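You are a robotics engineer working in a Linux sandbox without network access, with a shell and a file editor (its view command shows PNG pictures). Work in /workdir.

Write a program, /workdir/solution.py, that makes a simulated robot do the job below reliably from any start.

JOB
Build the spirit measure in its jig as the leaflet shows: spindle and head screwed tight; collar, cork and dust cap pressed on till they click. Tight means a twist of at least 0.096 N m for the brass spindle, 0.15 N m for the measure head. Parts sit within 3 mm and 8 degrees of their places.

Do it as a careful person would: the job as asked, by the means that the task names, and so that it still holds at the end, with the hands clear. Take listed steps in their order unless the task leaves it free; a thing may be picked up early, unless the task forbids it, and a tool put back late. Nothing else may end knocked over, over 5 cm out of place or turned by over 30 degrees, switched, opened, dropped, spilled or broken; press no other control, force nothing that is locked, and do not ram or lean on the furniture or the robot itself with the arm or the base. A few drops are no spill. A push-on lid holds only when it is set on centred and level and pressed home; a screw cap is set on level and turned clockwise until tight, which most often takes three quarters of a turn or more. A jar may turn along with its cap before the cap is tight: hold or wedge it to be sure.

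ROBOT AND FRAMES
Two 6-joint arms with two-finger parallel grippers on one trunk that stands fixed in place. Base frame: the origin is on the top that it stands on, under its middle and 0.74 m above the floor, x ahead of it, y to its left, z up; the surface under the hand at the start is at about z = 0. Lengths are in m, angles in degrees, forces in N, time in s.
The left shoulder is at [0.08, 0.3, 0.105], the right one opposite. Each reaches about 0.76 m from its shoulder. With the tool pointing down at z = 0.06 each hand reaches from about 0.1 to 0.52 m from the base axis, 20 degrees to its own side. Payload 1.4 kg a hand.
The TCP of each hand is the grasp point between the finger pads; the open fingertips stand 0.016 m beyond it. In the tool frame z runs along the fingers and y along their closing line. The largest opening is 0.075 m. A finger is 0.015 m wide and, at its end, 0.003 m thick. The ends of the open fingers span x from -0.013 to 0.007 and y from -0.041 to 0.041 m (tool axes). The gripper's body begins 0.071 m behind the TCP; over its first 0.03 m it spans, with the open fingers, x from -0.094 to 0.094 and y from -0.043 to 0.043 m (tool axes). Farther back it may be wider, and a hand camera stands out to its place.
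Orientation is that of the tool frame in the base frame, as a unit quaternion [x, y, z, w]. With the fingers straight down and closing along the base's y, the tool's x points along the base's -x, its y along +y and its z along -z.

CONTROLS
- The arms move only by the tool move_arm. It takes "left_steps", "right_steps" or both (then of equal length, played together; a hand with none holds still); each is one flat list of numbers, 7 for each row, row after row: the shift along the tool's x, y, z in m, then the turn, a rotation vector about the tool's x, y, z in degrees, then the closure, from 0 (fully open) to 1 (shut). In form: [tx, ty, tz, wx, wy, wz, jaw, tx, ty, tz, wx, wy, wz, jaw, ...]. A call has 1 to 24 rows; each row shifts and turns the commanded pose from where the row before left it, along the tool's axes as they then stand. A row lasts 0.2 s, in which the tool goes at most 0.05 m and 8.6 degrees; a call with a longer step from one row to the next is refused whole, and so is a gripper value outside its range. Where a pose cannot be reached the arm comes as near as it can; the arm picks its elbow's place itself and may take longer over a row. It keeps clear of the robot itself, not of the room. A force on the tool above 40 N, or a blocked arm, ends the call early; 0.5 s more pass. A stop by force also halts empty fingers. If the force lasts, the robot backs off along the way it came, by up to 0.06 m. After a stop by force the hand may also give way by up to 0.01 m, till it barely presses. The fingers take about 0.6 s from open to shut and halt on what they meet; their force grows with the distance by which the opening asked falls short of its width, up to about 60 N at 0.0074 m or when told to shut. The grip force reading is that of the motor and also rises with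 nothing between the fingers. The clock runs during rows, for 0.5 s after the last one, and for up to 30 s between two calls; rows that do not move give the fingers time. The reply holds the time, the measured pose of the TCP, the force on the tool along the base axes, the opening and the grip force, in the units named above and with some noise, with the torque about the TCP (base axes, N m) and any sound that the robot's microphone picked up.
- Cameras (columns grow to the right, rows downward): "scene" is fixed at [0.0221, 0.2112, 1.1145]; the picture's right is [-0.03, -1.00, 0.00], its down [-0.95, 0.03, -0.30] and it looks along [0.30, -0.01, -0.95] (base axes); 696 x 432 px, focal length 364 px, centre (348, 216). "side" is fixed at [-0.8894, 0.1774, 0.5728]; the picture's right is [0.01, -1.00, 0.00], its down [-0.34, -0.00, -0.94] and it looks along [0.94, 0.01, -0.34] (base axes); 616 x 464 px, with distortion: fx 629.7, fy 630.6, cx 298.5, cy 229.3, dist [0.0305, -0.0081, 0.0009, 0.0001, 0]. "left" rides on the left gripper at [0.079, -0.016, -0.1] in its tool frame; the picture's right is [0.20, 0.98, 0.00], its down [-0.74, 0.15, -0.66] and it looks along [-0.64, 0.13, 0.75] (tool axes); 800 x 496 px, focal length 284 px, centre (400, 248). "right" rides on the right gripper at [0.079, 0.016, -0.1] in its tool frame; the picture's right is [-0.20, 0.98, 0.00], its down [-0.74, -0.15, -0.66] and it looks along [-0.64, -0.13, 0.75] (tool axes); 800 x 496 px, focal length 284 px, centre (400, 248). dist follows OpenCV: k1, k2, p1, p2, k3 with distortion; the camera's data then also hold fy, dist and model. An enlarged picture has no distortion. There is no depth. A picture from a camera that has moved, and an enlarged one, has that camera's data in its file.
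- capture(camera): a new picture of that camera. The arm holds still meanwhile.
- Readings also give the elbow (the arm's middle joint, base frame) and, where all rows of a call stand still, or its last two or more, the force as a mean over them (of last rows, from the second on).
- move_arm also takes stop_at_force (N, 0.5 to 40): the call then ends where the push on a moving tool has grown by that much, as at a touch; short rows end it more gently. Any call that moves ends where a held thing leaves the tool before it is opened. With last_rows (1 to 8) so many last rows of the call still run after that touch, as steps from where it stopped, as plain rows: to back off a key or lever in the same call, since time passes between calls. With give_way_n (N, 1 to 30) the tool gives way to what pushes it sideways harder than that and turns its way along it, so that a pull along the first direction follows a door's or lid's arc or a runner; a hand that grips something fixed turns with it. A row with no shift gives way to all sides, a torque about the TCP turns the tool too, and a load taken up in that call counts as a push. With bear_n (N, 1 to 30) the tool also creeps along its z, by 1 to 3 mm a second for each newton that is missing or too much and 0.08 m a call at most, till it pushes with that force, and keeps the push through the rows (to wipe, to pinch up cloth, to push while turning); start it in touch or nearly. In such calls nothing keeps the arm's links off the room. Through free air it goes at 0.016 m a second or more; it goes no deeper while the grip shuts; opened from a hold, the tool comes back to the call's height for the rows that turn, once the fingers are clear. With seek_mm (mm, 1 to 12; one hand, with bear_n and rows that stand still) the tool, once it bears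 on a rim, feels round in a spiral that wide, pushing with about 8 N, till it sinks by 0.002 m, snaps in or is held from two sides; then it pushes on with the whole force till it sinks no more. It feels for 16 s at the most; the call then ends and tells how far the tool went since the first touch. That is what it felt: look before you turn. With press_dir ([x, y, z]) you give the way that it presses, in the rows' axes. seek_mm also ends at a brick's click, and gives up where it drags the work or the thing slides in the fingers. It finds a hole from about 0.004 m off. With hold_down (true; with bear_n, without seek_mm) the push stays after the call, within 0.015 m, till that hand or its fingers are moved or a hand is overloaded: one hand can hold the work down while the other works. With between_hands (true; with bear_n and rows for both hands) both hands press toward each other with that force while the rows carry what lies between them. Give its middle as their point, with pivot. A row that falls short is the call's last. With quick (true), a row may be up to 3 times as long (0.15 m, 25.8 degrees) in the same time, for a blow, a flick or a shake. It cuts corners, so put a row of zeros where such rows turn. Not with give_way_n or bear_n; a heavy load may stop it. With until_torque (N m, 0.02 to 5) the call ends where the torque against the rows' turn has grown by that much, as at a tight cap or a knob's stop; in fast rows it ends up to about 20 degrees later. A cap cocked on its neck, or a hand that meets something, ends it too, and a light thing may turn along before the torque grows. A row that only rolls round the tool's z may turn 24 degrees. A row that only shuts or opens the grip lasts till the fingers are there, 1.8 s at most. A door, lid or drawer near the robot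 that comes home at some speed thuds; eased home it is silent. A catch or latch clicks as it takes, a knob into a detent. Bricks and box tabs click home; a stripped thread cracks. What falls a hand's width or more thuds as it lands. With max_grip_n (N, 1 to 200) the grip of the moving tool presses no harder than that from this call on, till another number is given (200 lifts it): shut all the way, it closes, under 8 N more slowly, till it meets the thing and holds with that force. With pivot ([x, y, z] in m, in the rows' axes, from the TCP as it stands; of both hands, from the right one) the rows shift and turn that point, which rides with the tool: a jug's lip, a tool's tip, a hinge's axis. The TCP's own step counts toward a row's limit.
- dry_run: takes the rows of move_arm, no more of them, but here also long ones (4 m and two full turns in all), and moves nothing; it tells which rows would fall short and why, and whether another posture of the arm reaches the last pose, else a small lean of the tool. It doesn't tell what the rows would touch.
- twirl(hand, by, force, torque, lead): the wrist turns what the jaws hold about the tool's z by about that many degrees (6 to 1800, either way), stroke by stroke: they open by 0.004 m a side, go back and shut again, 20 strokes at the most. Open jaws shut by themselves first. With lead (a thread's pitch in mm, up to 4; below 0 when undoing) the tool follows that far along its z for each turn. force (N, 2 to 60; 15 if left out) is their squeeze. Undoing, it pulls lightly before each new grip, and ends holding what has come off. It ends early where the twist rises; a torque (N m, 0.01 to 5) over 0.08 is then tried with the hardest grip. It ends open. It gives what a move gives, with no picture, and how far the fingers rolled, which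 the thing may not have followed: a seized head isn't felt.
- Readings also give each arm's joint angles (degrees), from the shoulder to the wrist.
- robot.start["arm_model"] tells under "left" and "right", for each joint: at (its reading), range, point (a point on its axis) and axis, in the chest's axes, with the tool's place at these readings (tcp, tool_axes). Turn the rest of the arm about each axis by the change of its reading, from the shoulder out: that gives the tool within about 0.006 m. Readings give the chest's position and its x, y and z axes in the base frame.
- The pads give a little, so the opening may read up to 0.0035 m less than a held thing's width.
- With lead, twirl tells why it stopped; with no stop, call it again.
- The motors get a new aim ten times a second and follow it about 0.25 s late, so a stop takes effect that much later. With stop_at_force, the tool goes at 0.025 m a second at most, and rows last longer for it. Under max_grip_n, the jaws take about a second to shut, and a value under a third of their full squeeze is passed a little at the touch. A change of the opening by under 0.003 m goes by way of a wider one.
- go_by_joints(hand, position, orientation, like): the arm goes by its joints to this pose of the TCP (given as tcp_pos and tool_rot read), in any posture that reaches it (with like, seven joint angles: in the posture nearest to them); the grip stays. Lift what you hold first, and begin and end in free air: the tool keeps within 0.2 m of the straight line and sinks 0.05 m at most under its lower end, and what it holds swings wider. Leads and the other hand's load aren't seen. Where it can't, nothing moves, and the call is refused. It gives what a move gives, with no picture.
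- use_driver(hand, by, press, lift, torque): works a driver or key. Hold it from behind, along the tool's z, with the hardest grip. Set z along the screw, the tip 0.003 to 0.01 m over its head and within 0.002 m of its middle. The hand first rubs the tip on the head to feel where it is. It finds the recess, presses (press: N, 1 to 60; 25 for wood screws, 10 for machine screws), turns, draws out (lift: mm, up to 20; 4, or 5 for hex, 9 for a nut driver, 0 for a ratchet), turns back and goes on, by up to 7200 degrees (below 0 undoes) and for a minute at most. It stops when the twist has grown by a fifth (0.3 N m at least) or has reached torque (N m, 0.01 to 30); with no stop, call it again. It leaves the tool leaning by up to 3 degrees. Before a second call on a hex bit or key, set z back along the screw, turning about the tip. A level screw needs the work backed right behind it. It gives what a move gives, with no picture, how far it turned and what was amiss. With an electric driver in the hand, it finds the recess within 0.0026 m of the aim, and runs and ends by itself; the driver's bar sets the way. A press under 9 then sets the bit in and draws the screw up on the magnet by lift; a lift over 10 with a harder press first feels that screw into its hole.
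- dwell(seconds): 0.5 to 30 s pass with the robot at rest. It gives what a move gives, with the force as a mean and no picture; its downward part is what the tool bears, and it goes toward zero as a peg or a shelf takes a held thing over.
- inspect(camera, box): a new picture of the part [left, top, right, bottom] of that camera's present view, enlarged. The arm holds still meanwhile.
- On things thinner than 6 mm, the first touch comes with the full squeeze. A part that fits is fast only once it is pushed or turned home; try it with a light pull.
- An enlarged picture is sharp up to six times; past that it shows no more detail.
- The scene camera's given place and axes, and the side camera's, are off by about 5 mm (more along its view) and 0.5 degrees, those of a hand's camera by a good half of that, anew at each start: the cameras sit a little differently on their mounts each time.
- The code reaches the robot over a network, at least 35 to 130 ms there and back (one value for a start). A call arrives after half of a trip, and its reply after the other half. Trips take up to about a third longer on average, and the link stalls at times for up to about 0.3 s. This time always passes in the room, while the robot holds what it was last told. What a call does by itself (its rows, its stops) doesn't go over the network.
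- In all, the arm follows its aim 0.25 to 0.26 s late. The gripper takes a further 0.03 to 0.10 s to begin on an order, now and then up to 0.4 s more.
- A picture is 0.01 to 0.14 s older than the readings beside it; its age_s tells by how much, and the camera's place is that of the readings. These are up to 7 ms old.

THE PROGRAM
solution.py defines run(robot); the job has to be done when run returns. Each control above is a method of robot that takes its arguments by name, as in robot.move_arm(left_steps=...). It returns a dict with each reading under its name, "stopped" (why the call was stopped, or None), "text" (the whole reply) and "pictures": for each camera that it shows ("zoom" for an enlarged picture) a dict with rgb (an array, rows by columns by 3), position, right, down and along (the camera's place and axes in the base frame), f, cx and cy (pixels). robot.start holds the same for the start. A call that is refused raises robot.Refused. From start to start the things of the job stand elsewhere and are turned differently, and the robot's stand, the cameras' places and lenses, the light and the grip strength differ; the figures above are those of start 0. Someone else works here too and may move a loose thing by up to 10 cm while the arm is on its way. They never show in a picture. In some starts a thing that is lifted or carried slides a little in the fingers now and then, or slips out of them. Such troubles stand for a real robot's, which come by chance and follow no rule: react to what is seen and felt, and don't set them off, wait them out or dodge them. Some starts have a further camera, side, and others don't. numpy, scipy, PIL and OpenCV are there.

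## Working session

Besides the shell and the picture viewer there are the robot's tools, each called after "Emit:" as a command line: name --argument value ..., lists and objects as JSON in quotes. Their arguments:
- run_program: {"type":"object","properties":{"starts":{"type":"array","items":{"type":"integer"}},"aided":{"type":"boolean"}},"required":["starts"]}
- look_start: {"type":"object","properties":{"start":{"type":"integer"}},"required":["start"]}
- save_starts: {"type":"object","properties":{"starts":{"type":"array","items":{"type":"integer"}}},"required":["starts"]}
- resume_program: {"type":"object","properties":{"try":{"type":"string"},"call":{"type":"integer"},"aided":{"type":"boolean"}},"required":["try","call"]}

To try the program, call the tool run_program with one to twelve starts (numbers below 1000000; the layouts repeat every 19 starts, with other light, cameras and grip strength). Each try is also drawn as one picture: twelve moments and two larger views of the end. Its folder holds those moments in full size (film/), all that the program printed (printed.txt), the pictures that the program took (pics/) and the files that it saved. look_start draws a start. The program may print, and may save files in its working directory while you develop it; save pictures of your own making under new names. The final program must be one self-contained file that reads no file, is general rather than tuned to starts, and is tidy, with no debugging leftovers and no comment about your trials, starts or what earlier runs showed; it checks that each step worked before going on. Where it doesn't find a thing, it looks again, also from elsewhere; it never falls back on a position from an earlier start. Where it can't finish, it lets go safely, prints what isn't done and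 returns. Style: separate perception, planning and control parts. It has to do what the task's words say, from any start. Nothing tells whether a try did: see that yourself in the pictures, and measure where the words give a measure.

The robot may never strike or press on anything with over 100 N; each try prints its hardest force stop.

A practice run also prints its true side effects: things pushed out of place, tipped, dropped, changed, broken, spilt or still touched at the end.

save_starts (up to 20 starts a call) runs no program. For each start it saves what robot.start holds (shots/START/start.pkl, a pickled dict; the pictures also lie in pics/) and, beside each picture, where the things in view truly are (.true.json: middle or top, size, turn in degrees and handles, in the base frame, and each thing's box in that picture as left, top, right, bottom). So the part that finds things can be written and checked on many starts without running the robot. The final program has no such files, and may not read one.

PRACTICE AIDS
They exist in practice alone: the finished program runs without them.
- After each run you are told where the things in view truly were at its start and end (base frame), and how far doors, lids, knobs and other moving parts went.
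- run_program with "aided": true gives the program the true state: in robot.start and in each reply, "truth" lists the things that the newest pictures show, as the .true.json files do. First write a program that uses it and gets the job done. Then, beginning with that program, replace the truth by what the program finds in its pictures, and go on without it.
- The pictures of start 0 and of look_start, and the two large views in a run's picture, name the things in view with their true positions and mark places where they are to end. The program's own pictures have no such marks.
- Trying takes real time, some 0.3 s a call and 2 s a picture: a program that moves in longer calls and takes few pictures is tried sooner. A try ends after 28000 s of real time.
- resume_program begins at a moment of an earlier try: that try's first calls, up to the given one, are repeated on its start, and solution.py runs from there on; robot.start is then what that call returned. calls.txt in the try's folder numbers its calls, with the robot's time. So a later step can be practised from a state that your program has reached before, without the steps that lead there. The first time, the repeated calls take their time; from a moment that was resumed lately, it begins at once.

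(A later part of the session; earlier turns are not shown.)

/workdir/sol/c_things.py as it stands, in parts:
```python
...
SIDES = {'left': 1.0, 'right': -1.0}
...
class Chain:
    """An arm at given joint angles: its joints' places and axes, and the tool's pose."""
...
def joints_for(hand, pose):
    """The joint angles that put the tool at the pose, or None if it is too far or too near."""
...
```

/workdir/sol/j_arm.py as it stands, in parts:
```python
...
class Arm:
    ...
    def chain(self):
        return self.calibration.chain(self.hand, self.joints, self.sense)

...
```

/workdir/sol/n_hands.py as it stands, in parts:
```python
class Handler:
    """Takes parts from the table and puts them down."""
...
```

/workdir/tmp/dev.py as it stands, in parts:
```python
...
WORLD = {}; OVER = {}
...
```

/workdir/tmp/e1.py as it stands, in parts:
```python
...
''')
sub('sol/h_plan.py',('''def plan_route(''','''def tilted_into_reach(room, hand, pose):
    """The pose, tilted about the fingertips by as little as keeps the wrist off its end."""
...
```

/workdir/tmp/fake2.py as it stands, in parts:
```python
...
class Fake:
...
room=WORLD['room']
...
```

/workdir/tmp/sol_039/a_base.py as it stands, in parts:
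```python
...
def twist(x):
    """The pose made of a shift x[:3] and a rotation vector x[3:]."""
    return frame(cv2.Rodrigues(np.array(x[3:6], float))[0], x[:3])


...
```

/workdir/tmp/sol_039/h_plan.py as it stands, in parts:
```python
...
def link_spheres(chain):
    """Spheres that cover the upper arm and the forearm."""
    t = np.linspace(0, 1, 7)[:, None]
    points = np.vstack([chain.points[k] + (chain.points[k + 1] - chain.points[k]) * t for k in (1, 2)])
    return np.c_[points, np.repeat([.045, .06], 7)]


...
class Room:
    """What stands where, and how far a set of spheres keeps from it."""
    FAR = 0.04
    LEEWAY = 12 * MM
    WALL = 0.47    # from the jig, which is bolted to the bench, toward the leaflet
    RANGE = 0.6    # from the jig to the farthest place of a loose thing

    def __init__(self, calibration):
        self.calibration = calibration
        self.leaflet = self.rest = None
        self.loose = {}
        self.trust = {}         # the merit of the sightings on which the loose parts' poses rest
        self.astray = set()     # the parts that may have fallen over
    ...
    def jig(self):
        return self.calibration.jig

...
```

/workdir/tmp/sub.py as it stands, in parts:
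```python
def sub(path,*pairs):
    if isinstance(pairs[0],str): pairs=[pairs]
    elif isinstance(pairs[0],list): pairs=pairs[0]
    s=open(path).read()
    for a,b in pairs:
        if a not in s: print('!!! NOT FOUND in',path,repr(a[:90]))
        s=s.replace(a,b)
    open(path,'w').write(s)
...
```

View /workdir/tmp/a.png

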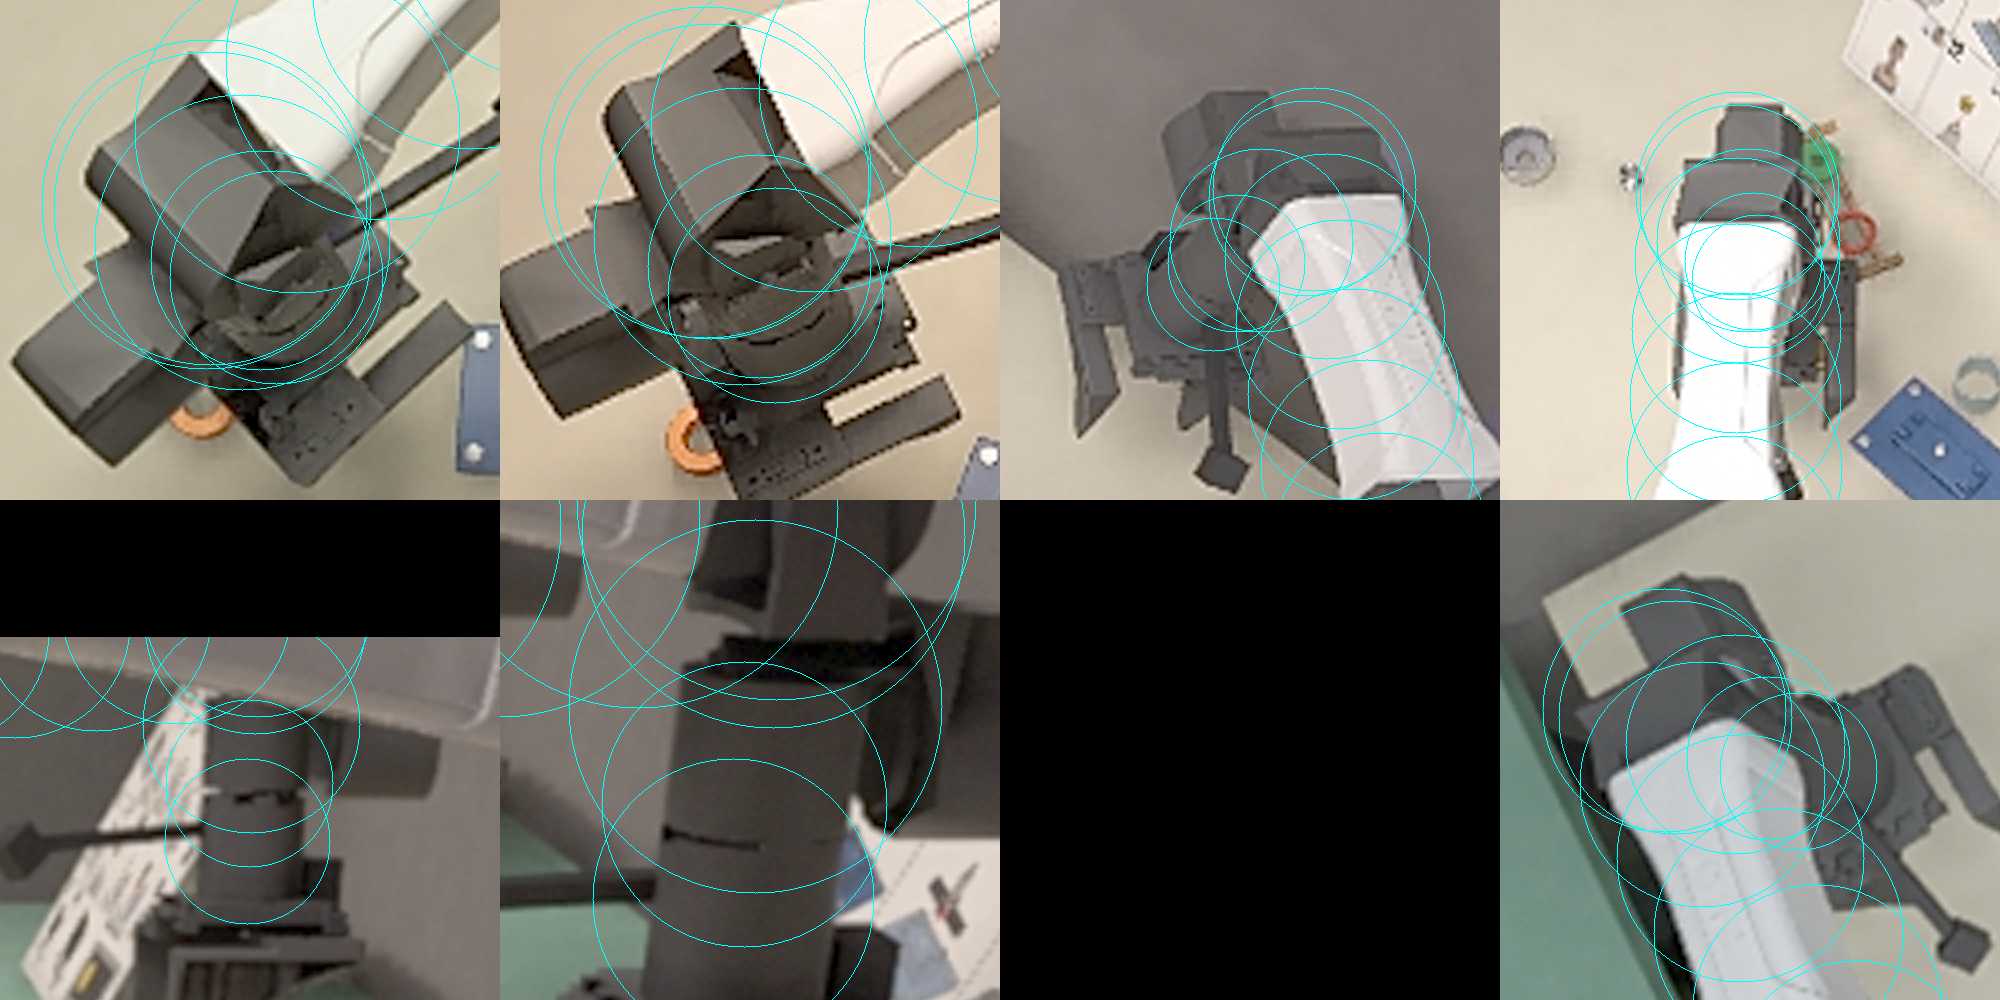

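```bash
cd /workdir && grep -n "link_spheres" sol/*.py; cat tmp/stress.py | head -50; cat > tmp/edit.py <<'E'
exec(open('/workdir/tmp/sub.py').read())
sub('sol/h_plan.py', '''    """Spheres that cover the upper arm and the forearm."""''', '''    """Spheres that cover the upper arm, the forearm and the motor that stands out from the wrist."""''')
sub('sol/h_plan.py', '''    return np.c_[points, np.repeat([.045, .06], 7)]''', '''    motor = chain.points[4] - 0.07 * chain.axes[4]
    return np.c_[np.vstack([points, motor]), np.repeat([.045, .06, .04], [7, 7, 1])]''')
sub('sol/h_plan.py', "WALL = 0.47 ", "WALL = 0.48 ")
E
python tmp/edit.py; ./mk.sh tmp/run_d.py
cat > tmp/inj_wall.py <<'E'
WORST=[9,None,9,None]
_mv=Fake.move_arm
def mv(s,**k):
    for h in SIDES:
        rows=np.reshape(k.get(h+'_steps',[]),(-1,7)); p=s.p[h]
        for r in rows:
            p=p@twist(np.r_[r[:3],np.radians(r[3:6])]); q=joints_for(h,p); room=WORLD.get('room')
            if q is None or room is None or room.leaflet is None: continue
            ch=Chain(h,q); m=link_spheres(ch)[-1:]; back=room.jig[:3,1]*np.sign(room.jig[:3,1]@room.leaflet[:3,1])
            d=.505-(m[0,:3]-room.jig[:3,3])@back-.03
            if d<WORST[0] and s.r['time_s']>3: WORST[:2]=d,s.r['time_s']
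    return _mv(s,**k)
Fake.move_arm=mv
_pd=Handler.put_down
def pd(self,arm,name,put):
    dip=arm.dip; arm.dip=lambda *a:None
    try: _pd(self,arm,name,put)
    finally: del arm.dip
Handler.put_down=pd
import atexit; atexit.register(lambda: print('wall',N,WORST[:2]))
E
for k in 0 1; do (for n in $(seq $k 2 18); do timeout 200 python tmp/fake2.py $n tmp/inj_wall.py 2>&1 | grep -v "^roam\|^ *[0-9.]* \[" | tail -5 | tr '\n' ' ' | cut -c1-400; echo; done > /tmp/fk$k.txt) & done; wait; cat /tmp/fk0.txt /tmp/fk1.txt
```

```text
sol/h_plan.py:34:def link_spheres(chain):
sol/h_plan.py:191:        links, tool = link_spheres(chain), moved_spheres(pose, spheres)
sol/j_arm.py:80:        return np.vstack([tool[tool[:, 3] > 7 * MM], link_spheres(self.chain)])
exec(open('/workdir/tmp/lib.py').read())
LAY=pickle.load(open('/workdir/tmp/layouts.pkl','rb')); F=pickle.load(open('/workdir/tmp/fixtures.pkl','rb'))
def make(seed,permute=True):
    rng=np.random.default_rng(seed); k=seed%19; L=LAY[k]; j,l=F[k]
    room=Room(Calibration()); off=np.r_[rng.normal(0,.008,2),0]
    room.calibration.set_rough_jig(shifted(j,off)); room.leaflet=shifted(l,off)
    for h in SIDES: room.calibration.values[h][:6]=rng.normal(0,[1.5,.7,.7,1.7,1.7,2])*DEG
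    t=L['seal rest']; room.rest=upright(np.array(t['centre'])*[1,1,0]+off,t['yaw']*DEG)
    names=[n for n in STEPS if n not in SEALS and n!='push bar']; order=rng.permutation(names) if permute else names
    where=dict(zip(names,order))
    for n in STEPS:
        t=L[where.get(n,n)]; room.loose[n]=upright(np.array(t['centre'])*[1,1,0]+off+np.r_[rng.normal(0,.003,2),REST_HEIGHT*(n in SEALS)],t['yaw']*DEG)
    for h in SIDES:
        room.arms[h]=np.array([[9,9,9,0.]])
    for h in SIDES:
        p=parking_pose(room,h); tool=moved_spheres(p,hand_spheres(h,.075))
        room.arms[h]=np.vstack([tool[tool[:,3]>7*MM],link_spheres(Chain(h,room.calibration.motor_joints(h,p,9)))])
    return room
if __name__=='__main__' and len(sys.argv)>2:
  for seed in range(int(sys.argv[1]),int(sys.argv[2])):
    room=make(seed,len(sys.argv)<4); t0=time.time(); words=[]
    for name in STEPS:
        try:
            take,put=plan_transfer(room,name,list(SIDES))
            if put and (take.tilt<0 or take.tilt>50*DEG): words.append('%s r%.0f'%(name.split()[1],take.tilt/DEG))
            if not put and take.tilt>25*DEG: words.append('%s d%.0f'%(name.split()[1],take.tilt/DEG))
        except Failure: words.append('FAIL %s %s'%(name,room.loose[name][:2,3].round(3)))
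        del room.loose[name]; room.built[name]=upright(UP*STEPS[name].seat*MM)
    if words: print(seed,seed%19,'%.0fs'%(time.time()-t0),words,flush=True)
return spring: the fingers do not get to the return spring; trying again The spirit measure is built.   161 FAILURE return spring the fingers do not get to the return spring 20.1753191947937 [870.0000000000456] done 0 11 wall 0 [np.float64(0.06349544859645681), 55.80000000000016] 

The spirit measure is built. done 2 11 wall 2 [np.float64(0.06202480624973025), 12.399999999999991] 

The spirit measure is built. done 4 11 wall 4 [np.float64(0.2515741487898351), 107.00000000000057] 

The spirit measure is built. done 6 11 wall 6 [np.float64(0.08123164185699591), 12.199999999999992] 

The spirit measure is built. done 8 11 wall 8 [np.float64(0.2643259862494134), 521.3999999999895] 

The spirit measure is built. done 10 11 wall 10 [np.float64(0.24874602900021084), 489.19999999998885] 

The spirit measure is built. done 12 11 wall 12 [np.float64(0.056193956220304736), 11.999999999999993] 

The spirit measure is built. done 14 11 wall 14 [np.float64(0.07185872712887056), 5.000000000000001] 

The spirit measure is built. done 16 11 wall 16 [np.float64(0.24879195458322836), 151.99999999999977] 

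The spirit measure is built. done 18 11 wall 18 [np.float64(0.06411398435718776), 5.000000000000001] 

The spirit measure is built. done 1 11 wall 1 [np.float64(0.052575616092155414), 71.00000000000031] 

The spirit measure is built. done 3 11 wall 3 [np.float64(0.23447231853586062), 746.2000000000265] 

The spirit measure is built. done 5 11 wall 5 [np.float64(0.23283456813167788), 5.000000000000001] 

The spirit measure is built. done 7 11 wall 7 [np.float64(0.08369551648373777), 56.60000000000019] 

The spirit measure is built. done 9 11 wall 9 [np.float64(0.05042727587678256), 59.80000000000021] 

The spirit measure is built. done 11 11 wall 11 [np.float64(0.06207796901044013), 62.40000000000024] 

The spirit measure is built. done 13 11 wall 13 [np.float64(0.2827547579059999), 200.59999999999778] 

The spirit measure is built. done 15 11 wall 15 [np.float64(0.281864696357883), 228.5999999999968] 

The spirit measure is built. done 17 11 wall 17 [np.float64(0.05761075752830072), 62.800000000000246] 
```

```bash
cd /workdir && grep -n "motor = \|WALL = " sol/h_plan.py && cat /tmp/fk0.txt /tmp/fk1.txt | grep -c "is built" && (timeout 280 python tmp/stress.py 0 38 > /tmp/s0.txt & timeout 280 python tmp/stress.py 38 76 > /tmp/s1.txt; wait; grep FAIL /tmp/s0.txt /tmp/s1.txt | cut -c1-250; tail -1 /tmp/s0.txt; tail -1 /tmp/s1.txt)
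```

```text
38:    motor = chain.points[4] - 0.07 * chain.axes[4]
89:    WALL = 0.48    # from the jig, which is bolted to the bench, toward the leaflet
19
27 8 12s ['seal d28', 'seal d28']
60 3 10s ['spring r-10']
```

```bash
cd /workdir && python tidy.py && rm -rf tmp/sol_043 && cp -r sol tmp/sol_043 && cp solution.py tmp/final_043.py && wc -l solution.py && grep -n "note(\|DATA\|TRUE(\|#dev\|open(" solution.py; tail -8 solution.py
```

```text
unused: ['_reading']
unused in contains {'margin'}
unused in outline {'eye', 'spacing'}
unused in __init__ {'feature'}
3271 lines
3270 solution.py
            print(f'Stopping: {trouble}.')
        self.leave()
        undone = [name for name in STEPS if name not in self.room.built]
        print('Not fitted: ' + ', '.join(undone) + '.' if undone else 'The spirit measure is built.')


def run(robot):
    Builder(robot).run()
```

Emit:
run_program --starts '[339,340,341,342,343,344,345,346,347,348]'

```text
start 339: the program ran to its end; ended at 997 s after 623 calls; force stops 0; side effects: none; picture: runs/043_start339/film.png
truly, at the start (base frame, m): push bar middle [0.372, 0.365, 0.025], turned 104.0 degrees; return spring middle [0.323, 0.4, 0.009], turned 93.0 degrees; chrome housing middle [0.465, 0.495, 0.011], turned 95.0 degrees; red seal middle [0.348, 0.551, 0.015], turned -99.0 degrees; sight tube middle [0.312, -0.081, 0.017], turned -4.0 degrees; green seal middle [0.359, 0.624, 0.015], turned -99.0 degrees; brass spindle middle [0.224, 0.632, 0.027], turned -98.0 degrees; measure head middle [0.441, 0.302, 0.031], turned -83.0 degrees; copper collar middle [0.199, -0.098, 0.006], turned 102.0 degrees; tapered cork middle [0.279, 0.137, 0.014], turned -66.0 degrees; dust cap middle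 [0.164, 0.141, 0.007], turned 47.0 degrees; seal rest middle [0.354, 0.588, 0.006], turned -99.0 degrees
truly, at the end (base frame, m): push bar middle [0.315, 0.25, 0.045], turned 90.0 degrees; return spring middle [0.315, 0.25, 0.043], turned 62.0 degrees; chrome housing middle [0.315, 0.25, 0.062], turned 62.0 degrees; red seal middle [0.315, 0.249, 0.062], turned -151.0 degrees; sight tube middle [0.315, 0.251, 0.081], turned 38.0 degrees; green seal middle [0.315, 0.249, 0.101], turned -153.0 degrees; brass spindle middle [0.315, 0.25, 0.087], turned -84.0 degrees; measure head middle [0.315, 0.25, 0.136], turned -27.0 degrees; copper collar middle [0.315, 0.25, 0.124], turned 161.0 degrees; tapered cork middle [0.315, 0.25, 0.144], turned -39.0 degrees; dust cap middle [0.315, 0.25, 0.165], turned 65.0 degrees; seal rest middle [0.353, 0.589, 0.006], turned -99.0 degrees
measure head: the measure head is not as it was seen; trying again
measure head: the measure head is not where it was seen; trying again
The spirit measure is built.

start 340: the program ran to its end; ended at 992 s after 601 calls; force stops 0; side effects: none; picture: runs/043_start340/film.png
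truly, at the start (base frame, m): push bar middle [0.504, 0.253, 0.025], turned 5.0 degrees; return spring middle [0.537, 0.595, 0.009], turned 19.0 degrees; chrome housing middle [0.705, 0.394, 0.011], turned -172.0 degrees; red seal middle [0.54, 0.363, 0.015], turned -122.0 degrees; sight tube middle [0.161, 0.055, 0.017], turned -173.0 degrees; green seal middle [0.58, 0.426, 0.015], turned -122.0 degrees; brass spindle middle [0.425, 0.38, 0.027], turned -93.0 degrees; measure head middle [0.241, -0.026, 0.031], turned -57.0 degrees; copper collar middle [0.238, 0.231, 0.006], turned 10.0 degrees; tapered cork middle [0.415, -0.13, 0.014], turned 18.0 degrees; dust cap middle [0.382, 0.056, 0.007], turned 31.0 degrees; leaflet middle [0.632, 0.048, 0.133], turned -123.0 degrees; seal rest middle [0.56, 0.394, 0.006], turned -122.0 degrees
truly, at the end (base frame, m): push bar middle [0.4, 0.166, 0.045], turned 45.0 degrees; return spring middle [0.4, 0.167, 0.043], turned -37.0 degrees; chrome housing middle [0.399, 0.166, 0.062], turned 142.0 degrees; red seal middle [0.4, 0.167, 0.062], turned -157.0 degrees; sight tube middle [0.398, 0.166, 0.081], turned -126.0 degrees; green seal middle [0.4, 0.166, 0.101], turned -158.0 degrees; brass spindle middle [0.4, 0.166, 0.087], turned -38.0 degrees; measure head middle [0.4, 0.166, 0.136], turned 57.0 degrees; copper collar middle [0.4, 0.166, 0.124], turned -22.0 degrees; tapered cork middle [0.4, 0.166, 0.144], turned 0.0 degrees; dust cap middle [0.4, 0.166, 0.165], turned 47.0 degrees
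The spirit measure is built.

start 341: the program ran to its end; ended at 903 s after 560 calls; force stops 0; side effects: none; picture: runs/043_start341/film.png
truly, at the start (base frame, m): push bar middle [0.377, 0.283, 0.025], turned -41.0 degrees; return spring middle [0.545, 0.166, 0.009], turned -63.0 degrees; chrome housing middle [0.488, 0.531, 0.011], turned -175.0 degrees; red seal middle [0.492, 0.292, 0.015], turned -101.0 degrees; sight tube middle [0.407, -0.006, 0.017], turned -136.0 degrees; green seal middle [0.506, 0.364, 0.015], turned -101.0 degrees; brass spindle middle [0.379, -0.058, 0.027], turned -4.0 degrees; measure head middle [0.301, -0.141, 0.031], turned -168.0 degrees; copper collar middle [0.215, 0.063, 0.006], turned 2.0 degrees; tapered cork middle [0.303, 0.236, 0.014], turned -107.0 degrees; dust cap middle [0.262, 0.022, 0.007], turned 151.0 degrees; seal rest middle [0.499, 0.328, 0.006], turned -101.0 degrees; leaflet middle [0.565, -0.11, 0.133], turned -130.0 degrees
truly, at the end (base frame, m): push bar middle [0.329, 0.095, 0.045], turned -135.0 degrees; return spring middle [0.33, 0.095, 0.043], turned -84.0 degrees; chrome housing middle [0.329, 0.095, 0.062], turned 120.0 degrees; red seal middle [0.328, 0.096, 0.062], turned -137.0 degrees; sight tube middle [0.328, 0.096, 0.081], turned -131.0 degrees; green seal middle [0.329, 0.095, 0.101], turned -146.0 degrees; brass spindle middle [0.329, 0.095, 0.087], turned 97.0 degrees; measure head middle [0.329, 0.095, 0.136], turned -68.0 degrees; copper collar middle [0.329, 0.095, 0.124], turned 8.0 degrees; tapered cork middle [0.329, 0.095, 0.144], turned -130.0 degrees; dust cap middle [0.329, 0.095, 0.165], turned 168.0 degrees; seal rest middle [0.499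, 0.33, 0.006], turned -101.0 degrees
The spirit measure is built.

start 342: the program ran to its end; ended at 1017 s after 626 calls; force stops 0; side effects: none; picture: runs/043_start342/film.png
truly, at the start (base frame, m): push bar middle [0.258, 0.138, 0.025], turned 127.0 degrees; return spring middle [0.662, 0.418, 0.009], turned -123.0 degrees; chrome housing middle [0.685, 0.509, 0.011], turned -85.0 degrees; red seal middle [0.6, 0.23, 0.015], turned -158.0 degrees; sight tube middle [0.458, 0.133, 0.017], turned -101.0 degrees; green seal middle [0.668, 0.258, 0.015], turned -158.0 degrees; brass spindle middle [0.488, 0.256, 0.027], turned -70.0 degrees; measure head middle [0.355, 0.004, 0.031], turned 41.0 degrees; copper collar middle [0.077, 0.127, 0.006], turned -121.0 degrees; tapered cork middle [0.519, 0.07, 0.014], turned 14.0 degrees; dust cap middle [0.202, -0.006, 0.007], turned -87.0 degrees; seal rest middle [0.634, 0.244, 0.006], turned -158.0 degrees; leaflet middle [0.684, 0.025, 0.133], turned -138.0 degrees
truly, at the end (base frame, m): push bar middle [0.4, 0.166, 0.045], turned -135.0 degrees; return spring middle [0.399, 0.166, 0.043], turned -157.0 degrees; chrome housing middle [0.399, 0.166, 0.062], turned -127.0 degrees; red seal middle [0.399, 0.166, 0.062], turned -173.0 degrees; sight tube middle [0.398, 0.167, 0.081], turned -98.0 degrees; green seal middle [0.399, 0.167, 0.101], turned -176.0 degrees; brass spindle middle [0.4, 0.166, 0.087], turned -11.0 degrees; measure head middle [0.4, 0.166, 0.136], turned 125.0 degrees; copper collar middle [0.4, 0.166, 0.124], turned -88.0 degrees; tapered cork middle [0.4, 0.166, 0.144], turned 4.0 degrees; dust cap middle [0.4, 0.166, 0.165], turned -43.0 degrees
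The spirit measure is built.

start 343: the program ran to its end; ended at 985 s after 576 calls; force stops 0; side effects: none; picture: runs/043_start343/film.png
truly, at the start (base frame, m): push bar middle [0.231, -0.237, 0.025], turned -164.0 degrees; return spring middle [0.312, -0.096, 0.009], turned -126.0 degrees; chrome housing middle [0.018, -0.11, 0.011], turned 126.0 degrees; red seal middle [0.174, -0.118, 0.015], turned -49.0 degrees; sight tube middle [0.435, -0.152, 0.017], turned -29.0 degrees; green seal middle [0.126, -0.062, 0.015], turned -49.0 degrees; brass spindle middle [0.259, -0.32, 0.027], turned -30.0 degrees; measure head middle [0.525, -0.161, 0.031], turned -56.0 degrees; copper collar middle [0.511, -0.337, 0.006], turned -67.0 degrees; tapered cork middle [0.26, -0.148, 0.014], turned 105.0 degrees; dust cap middle [0.295, -0.288, 0.007], turned 56.0 degrees; leaflet middle [0.604, -0.021, 0.133], turned -43.0 degrees; seal rest middle [0.15, -0.09, 0.006], turned -49.0 degrees
truly, at the end (base frame, m): push bar middle [0.364, -0.202, 0.045], turned 135.0 degrees; return spring middle [0.364, -0.202, 0.043], turned -148.0 degrees; chrome housing middle [0.364, -0.202, 0.062], turned 70.0 degrees; red seal middle [0.364, -0.201, 0.062], turned -87.0 degrees; sight tube middle [0.363, -0.203, 0.081], turned -19.0 degrees; green seal middle [0.365, -0.202, 0.101], turned -106.0 degrees; brass spindle middle [0.364, -0.202, 0.087], turned 83.0 degrees; measure head middle [0.364, -0.202, 0.136], turned 5.0 degrees; copper collar middle [0.364, -0.202, 0.124], turned -43.0 degrees; tapered cork middle [0.364, -0.202, 0.144], turned 86.0 degrees; dust cap middle [0.364, -0.202, 0.165], turned 86.0 degrees; seal rest middle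 [0.151, -0.091, 0.006], turned -49.0 degrees
The spirit measure is built.

start 344: the program ran to its end; ended at 1106 s after 703 calls; force stops 0; side effects: none; picture: runs/043_start344/film.png
truly, at the start (base frame, m): push bar middle [0.325, -0.296, 0.025], turned -93.0 degrees; return spring middle [0.412, 0.124, 0.009], turned 101.0 degrees; chrome housing middle [0.056, -0.106, 0.011], turned -4.0 degrees; red seal middle [0.196, -0.023, 0.015], turned -71.0 degrees; sight tube middle [0.633, -0.203, 0.017], turned -8.0 degrees; green seal middle [0.171, 0.046, 0.015], turned -71.0 degrees; brass spindle middle [0.45, -0.068, 0.027], turned 78.0 degrees; measure head middle [0.487, -0.28, 0.031], turned -167.0 degrees; copper collar middle [0.572, -0.341, 0.006], turned -19.0 degrees; tapered cork middle [0.297, -0.197, 0.014], turned 101.0 degrees; dust cap middle [0.594, -0.408, 0.007], turned 126.0 degrees; seal rest middle [0.184, 0.011, 0.006], turned -71.0 degrees; leaflet middle [0.668, -0.014, 0.133], turned -48.0 degrees
truly, at the end (base frame, m): push bar middle [0.4, -0.166, 0.045], turned -45.0 degrees; return spring middle [0.4, -0.166, 0.043], turned 71.0 degrees; chrome housing middle [0.4, -0.167, 0.062], turned 20.0 degrees; red seal middle [0.399, -0.167, 0.062], turned -110.0 degrees; sight tube middle [0.4, -0.167, 0.081], turned 4.0 degrees; green seal middle [0.4, -0.167, 0.101], turned -112.0 degrees; brass spindle middle [0.4, -0.166, 0.087], turned 158.0 degrees; measure head middle [0.4, -0.166, 0.136], turned -58.0 degrees; copper collar middle [0.4, -0.166, 0.124], turned 7.0 degrees; tapered cork middle [0.4, -0.166, 0.144], turned 99.0 degrees; dust cap middle [0.4, -0.166, 0.165], turned 159.0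 degrees
The spirit measure is built.

start 345: the program ran to its end; ended at 1009 s after 640 calls; force stops 0; side effects: none; picture: runs/043_start345/film.png
truly, at the start (base frame, m): push bar middle [0.2, -0.169, 0.025], turned 100.0 degrees; return spring middle [0.403, 0.036, 0.009], turned 44.0 degrees; chrome housing middle [0.383, -0.037, 0.011], turned 95.0 degrees; red seal middle [0.331, 0.157, 0.015], turned -73.0 degrees; sight tube middle [0.277, -0.28, 0.017], turned 88.0 degrees; green seal middle [0.31, 0.227, 0.015], turned -73.0 degrees; brass spindle middle [0.172, 0.237, 0.027], turned 5.0 degrees; measure head middle [0.425, -0.241, 0.031], turned -164.0 degrees; copper collar middle [0.298, -0.539, 0.006], turned -168.0 degrees; tapered cork middle [0.501, -0.422, 0.014], turned -99.0 degrees; dust cap middle [0.351, -0.299, 0.007], turned -13.0 degrees; seal rest middle [0.321, 0.192, 0.006], turned -73.0 degrees; leaflet middle [0.629, -0.102, 0.133], turned -96.0 degrees
truly, at the end (base frame, m): push bar middle [0.315, -0.15, 0.045], turned 90.0 degrees; return spring middle [0.315, -0.15, 0.043], turned 30.0 degrees; chrome housing middle [0.315, -0.15, 0.062], turned 83.0 degrees; red seal middle [0.316, -0.15, 0.062], turned -104.0 degrees; sight tube middle [0.315, -0.15, 0.081], turned 64.0 degrees; green seal middle [0.315, -0.15, 0.101], turned -165.0 degrees; brass spindle middle [0.315, -0.15, 0.087], turned 21.0 degrees; measure head middle [0.315, -0.15, 0.136], turned -52.0 degrees; copper collar middle [0.315, -0.15, 0.124], turned -91.0 degrees; tapered cork middle [0.315, -0.15, 0.144], turned -53.0 degrees; dust cap middle [0.315, -0.15, 0.165], turned 18.0 degrees; seal rest middle [0.321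, 0.193, 0.006], turned -73.0 degrees
sight tube: the sight tube is not as it was seen; trying again
sight tube: the sight tube is not where it was seen; trying again
The spirit measure is built.

start 346: the program ran to its end; ended at 948 s after 601 calls; force stops 0; side effects: none; picture: runs/043_start346/film.png
truly, at the start (base frame, m): push bar middle [0.432, 0.032, 0.025], turned -139.0 degrees; return spring middle [0.204, -0.044, 0.009], turned -30.0 degrees; chrome housing middle [0.261, 0.321, 0.011], turned -65.0 degrees; red seal middle [0.266, 0.13, 0.015], turned -98.0 degrees; sight tube middle [0.244, -0.356, 0.017], turned 100.0 degrees; green seal middle [0.276, 0.204, 0.015], turned -98.0 degrees; brass spindle middle [0.259, -0.169, 0.027], turned -167.0 degrees; measure head middle [0.35, -0.202, 0.031], turned 87.0 degrees; copper collar middle [0.394, -0.098, 0.006], turned 32.0 degrees; tapered cork middle [0.297, -0.314, 0.014], turned 86.0 degrees; dust cap middle [0.249, -0.063, 0.007], turned -151.0 degrees; seal rest middle [0.271, 0.167, 0.006], turned -98.0 degrees; leaflet middle [0.6, 0.031, 0.133], turned -92.0 degrees
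truly, at the end (base frame, m): push bar middle [0.315, -0.05, 0.045], turned -90.0 degrees; return spring middle [0.315, -0.049, 0.043], turned -49.0 degrees; chrome housing middle [0.315, -0.049, 0.062], turned -131.0 degrees; red seal middle [0.315, -0.049, 0.062], turned -115.0 degrees; sight tube middle [0.315, -0.049, 0.081], turned 178.0 degrees; green seal middle [0.315, -0.049, 0.101], turned -129.0 degrees; brass spindle middle [0.315, -0.05, 0.087], turned -66.0 degrees; measure head middle [0.315, -0.05, 0.136], turned -172.0 degrees; copper collar middle [0.315, -0.05, 0.124], turned 29.0 degrees; tapered cork middle [0.315, -0.05, 0.144], turned 134.0 degrees; dust cap middle [0.315, -0.05, 0.165], turned -121.0 degrees; seal rest middle [0.271, 0.166, 0.006], turned -98.0 degrees
The spirit measure is built.

start 347: the program ran to its end; ended at 1003 s after 604 calls; force stops 0; side effects: none; picture: runs/043_start347/film.png
truly, at the start (base frame, m): push bar middle [0.339, -0.031, 0.025], turned 100.0 degrees; return spring middle [0.379, 0.149, 0.009], turned 15.0 degrees; chrome housing middle [0.4, -0.194, 0.011], turned -2.0 degrees; red seal middle [0.23, -0.118, 0.015], turned -55.0 degrees; sight tube middle [0.224, -0.361, 0.017], turned -9.0 degrees; green seal middle [0.188, -0.057, 0.015], turned -55.0 degrees; brass spindle middle [0.188, -0.21, 0.027], turned 108.0 degrees; measure head middle [0.368, -0.328, 0.031], turned 47.0 degrees; copper collar middle [0.293, -0.354, 0.006], turned -111.0 degrees; tapered cork middle [0.104, -0.2, 0.014], turned 84.0 degrees; dust cap middle [0.329, -0.588, 0.007], turned -27.0 degrees; leaflet middle [0.558, -0.25, 0.133], turned -84.0 degrees; seal rest middle [0.209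, -0.088, 0.006], turned -55.0 degrees
truly, at the end (base frame, m): push bar middle [0.265, -0.25, 0.045], turned 90.0 degrees; return spring middle [0.265, -0.25, 0.043], turned -61.0 degrees; chrome housing middle [0.265, -0.25, 0.062], turned -25.0 degrees; red seal middle [0.265, -0.25, 0.062], turned -89.0 degrees; sight tube middle [0.265, -0.25, 0.081], turned 56.0 degrees; green seal middle [0.265, -0.25, 0.101], turned -105.0 degrees; brass spindle middle [0.265, -0.25, 0.087], turned -154.0 degrees; measure head middle [0.265, -0.25, 0.136], turned 141.0 degrees; copper collar middle [0.265, -0.25, 0.124], turned -67.0 degrees; tapered cork middle [0.265, -0.25, 0.144], turned 56.0 degrees; dust cap middle [0.265, -0.25, 0.165], turned 33.0 degrees; seal rest middle [0.211, -0.089, 0.006], turned -55.0 degrees
The spirit measure is built.

start 348: the program ran to its end; ended at 948 s after 608 calls; force stops 0; side effects: none; picture: runs/043_start348/film.png
truly, at the start (base frame, m): push bar middle [0.256, -0.131, 0.025], turned 154.0 degrees; return spring middle [0.159, -0.153, 0.009], turned -31.0 degrees; chrome housing middle [0.016, 0.139, 0.011], turned -156.0 degrees; red seal middle [0.351, 0.068, 0.015], turned -16.0 degrees; sight tube middle [0.45, -0.083, 0.017], turned -147.0 degrees; green seal middle [0.28, 0.089, 0.015], turned -16.0 degrees; brass spindle middle [0.294, -0.084, 0.027], turned 4.0 degrees; measure head middle [0.574, -0.308, 0.031], turned -14.0 degrees; copper collar middle [0.234, -0.214, 0.006], turned 53.0 degrees; tapered cork middle [0.392, -0.02, 0.014], turned -169.0 degrees; dust cap middle [0.512, -0.116, 0.007], turned -23.0 degrees; seal rest middle [0.316, 0.078, 0.006], turned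 -16.0 degrees; leaflet middle [0.676, -0.049, 0.133], turned -37.0 degrees
truly, at the end (base frame, m): push bar middle [0.399, -0.166, 0.045], turned 135.0 degrees; return spring middle [0.399, -0.166, 0.043], turned -34.0 degrees; chrome housing middle [0.399, -0.166, 0.062], turned 175.0 degrees; red seal middle [0.399, -0.165, 0.062], turned -53.0 degrees; sight tube middle [0.399, -0.167, 0.081], turned -124.0 degrees; green seal middle [0.399, -0.166, 0.101], turned -54.0 degrees; brass spindle middle [0.399, -0.166, 0.087], turned 73.0 degrees; measure head middle [0.399, -0.166, 0.136], turned 84.0 degrees; copper collar middle [0.399, -0.166, 0.124], turned 83.0 degrees; tapered cork middle [0.399, -0.166, 0.144], turned 158.0 degrees; dust cap middle [0.399, -0.166, 0.165], turned 8.0 degrees
copper collar: the copper collar is no longer there; trying again
copper collar: the copper collar is not where it was seen; trying again
The spirit measure is built.
```

```bash
cd /workdir && cmp solution.py tmp/final_043.py && echo same && ls runs/043_start339 && cat runs/043_start3*/printed.txt | sort | uniq -c && grep -il "leant\|blocked\|stopped" runs/043_start3*/calls.txt
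```

```text
same
calls.txt
film
film.png
pics
printed.txt
solution.py
     10 The spirit measure is built.
      1 copper collar: the copper collar is no longer there; trying again
      1 copper collar: the copper collar is not where it was seen; trying again
      1 measure head: the measure head is not as it was seen; trying again
      1 measure head: the measure head is not where it was seen; trying again
      1 sight tube: the sight tube is not as it was seen; trying again
      1 sight tube: the sight tube is not where it was seen; trying again
```

View /workdir/runs/043_start348/film.png

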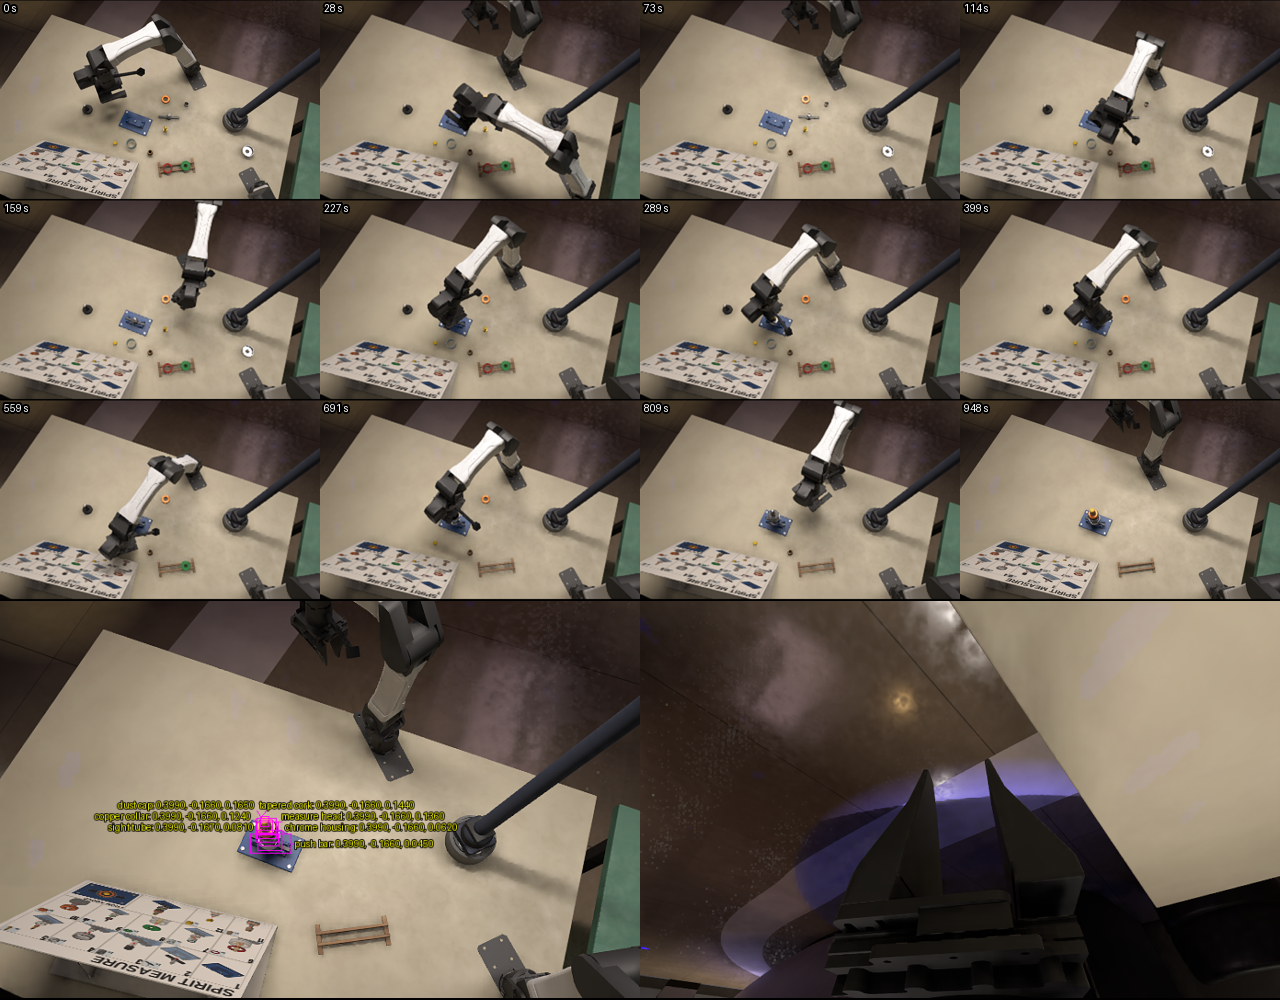

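```bash
cd /workdir && cmp solution.py tmp/final_043.py && echo same && wc -l solution.py && python -c "import ast;ast.parse(open('solution.py').read());print('ok')" && grep -n "open(\|pickle\|truth\|imwrite\|\.save(" solution.py | head
```

```text
same
3270 solution.py
ok
```

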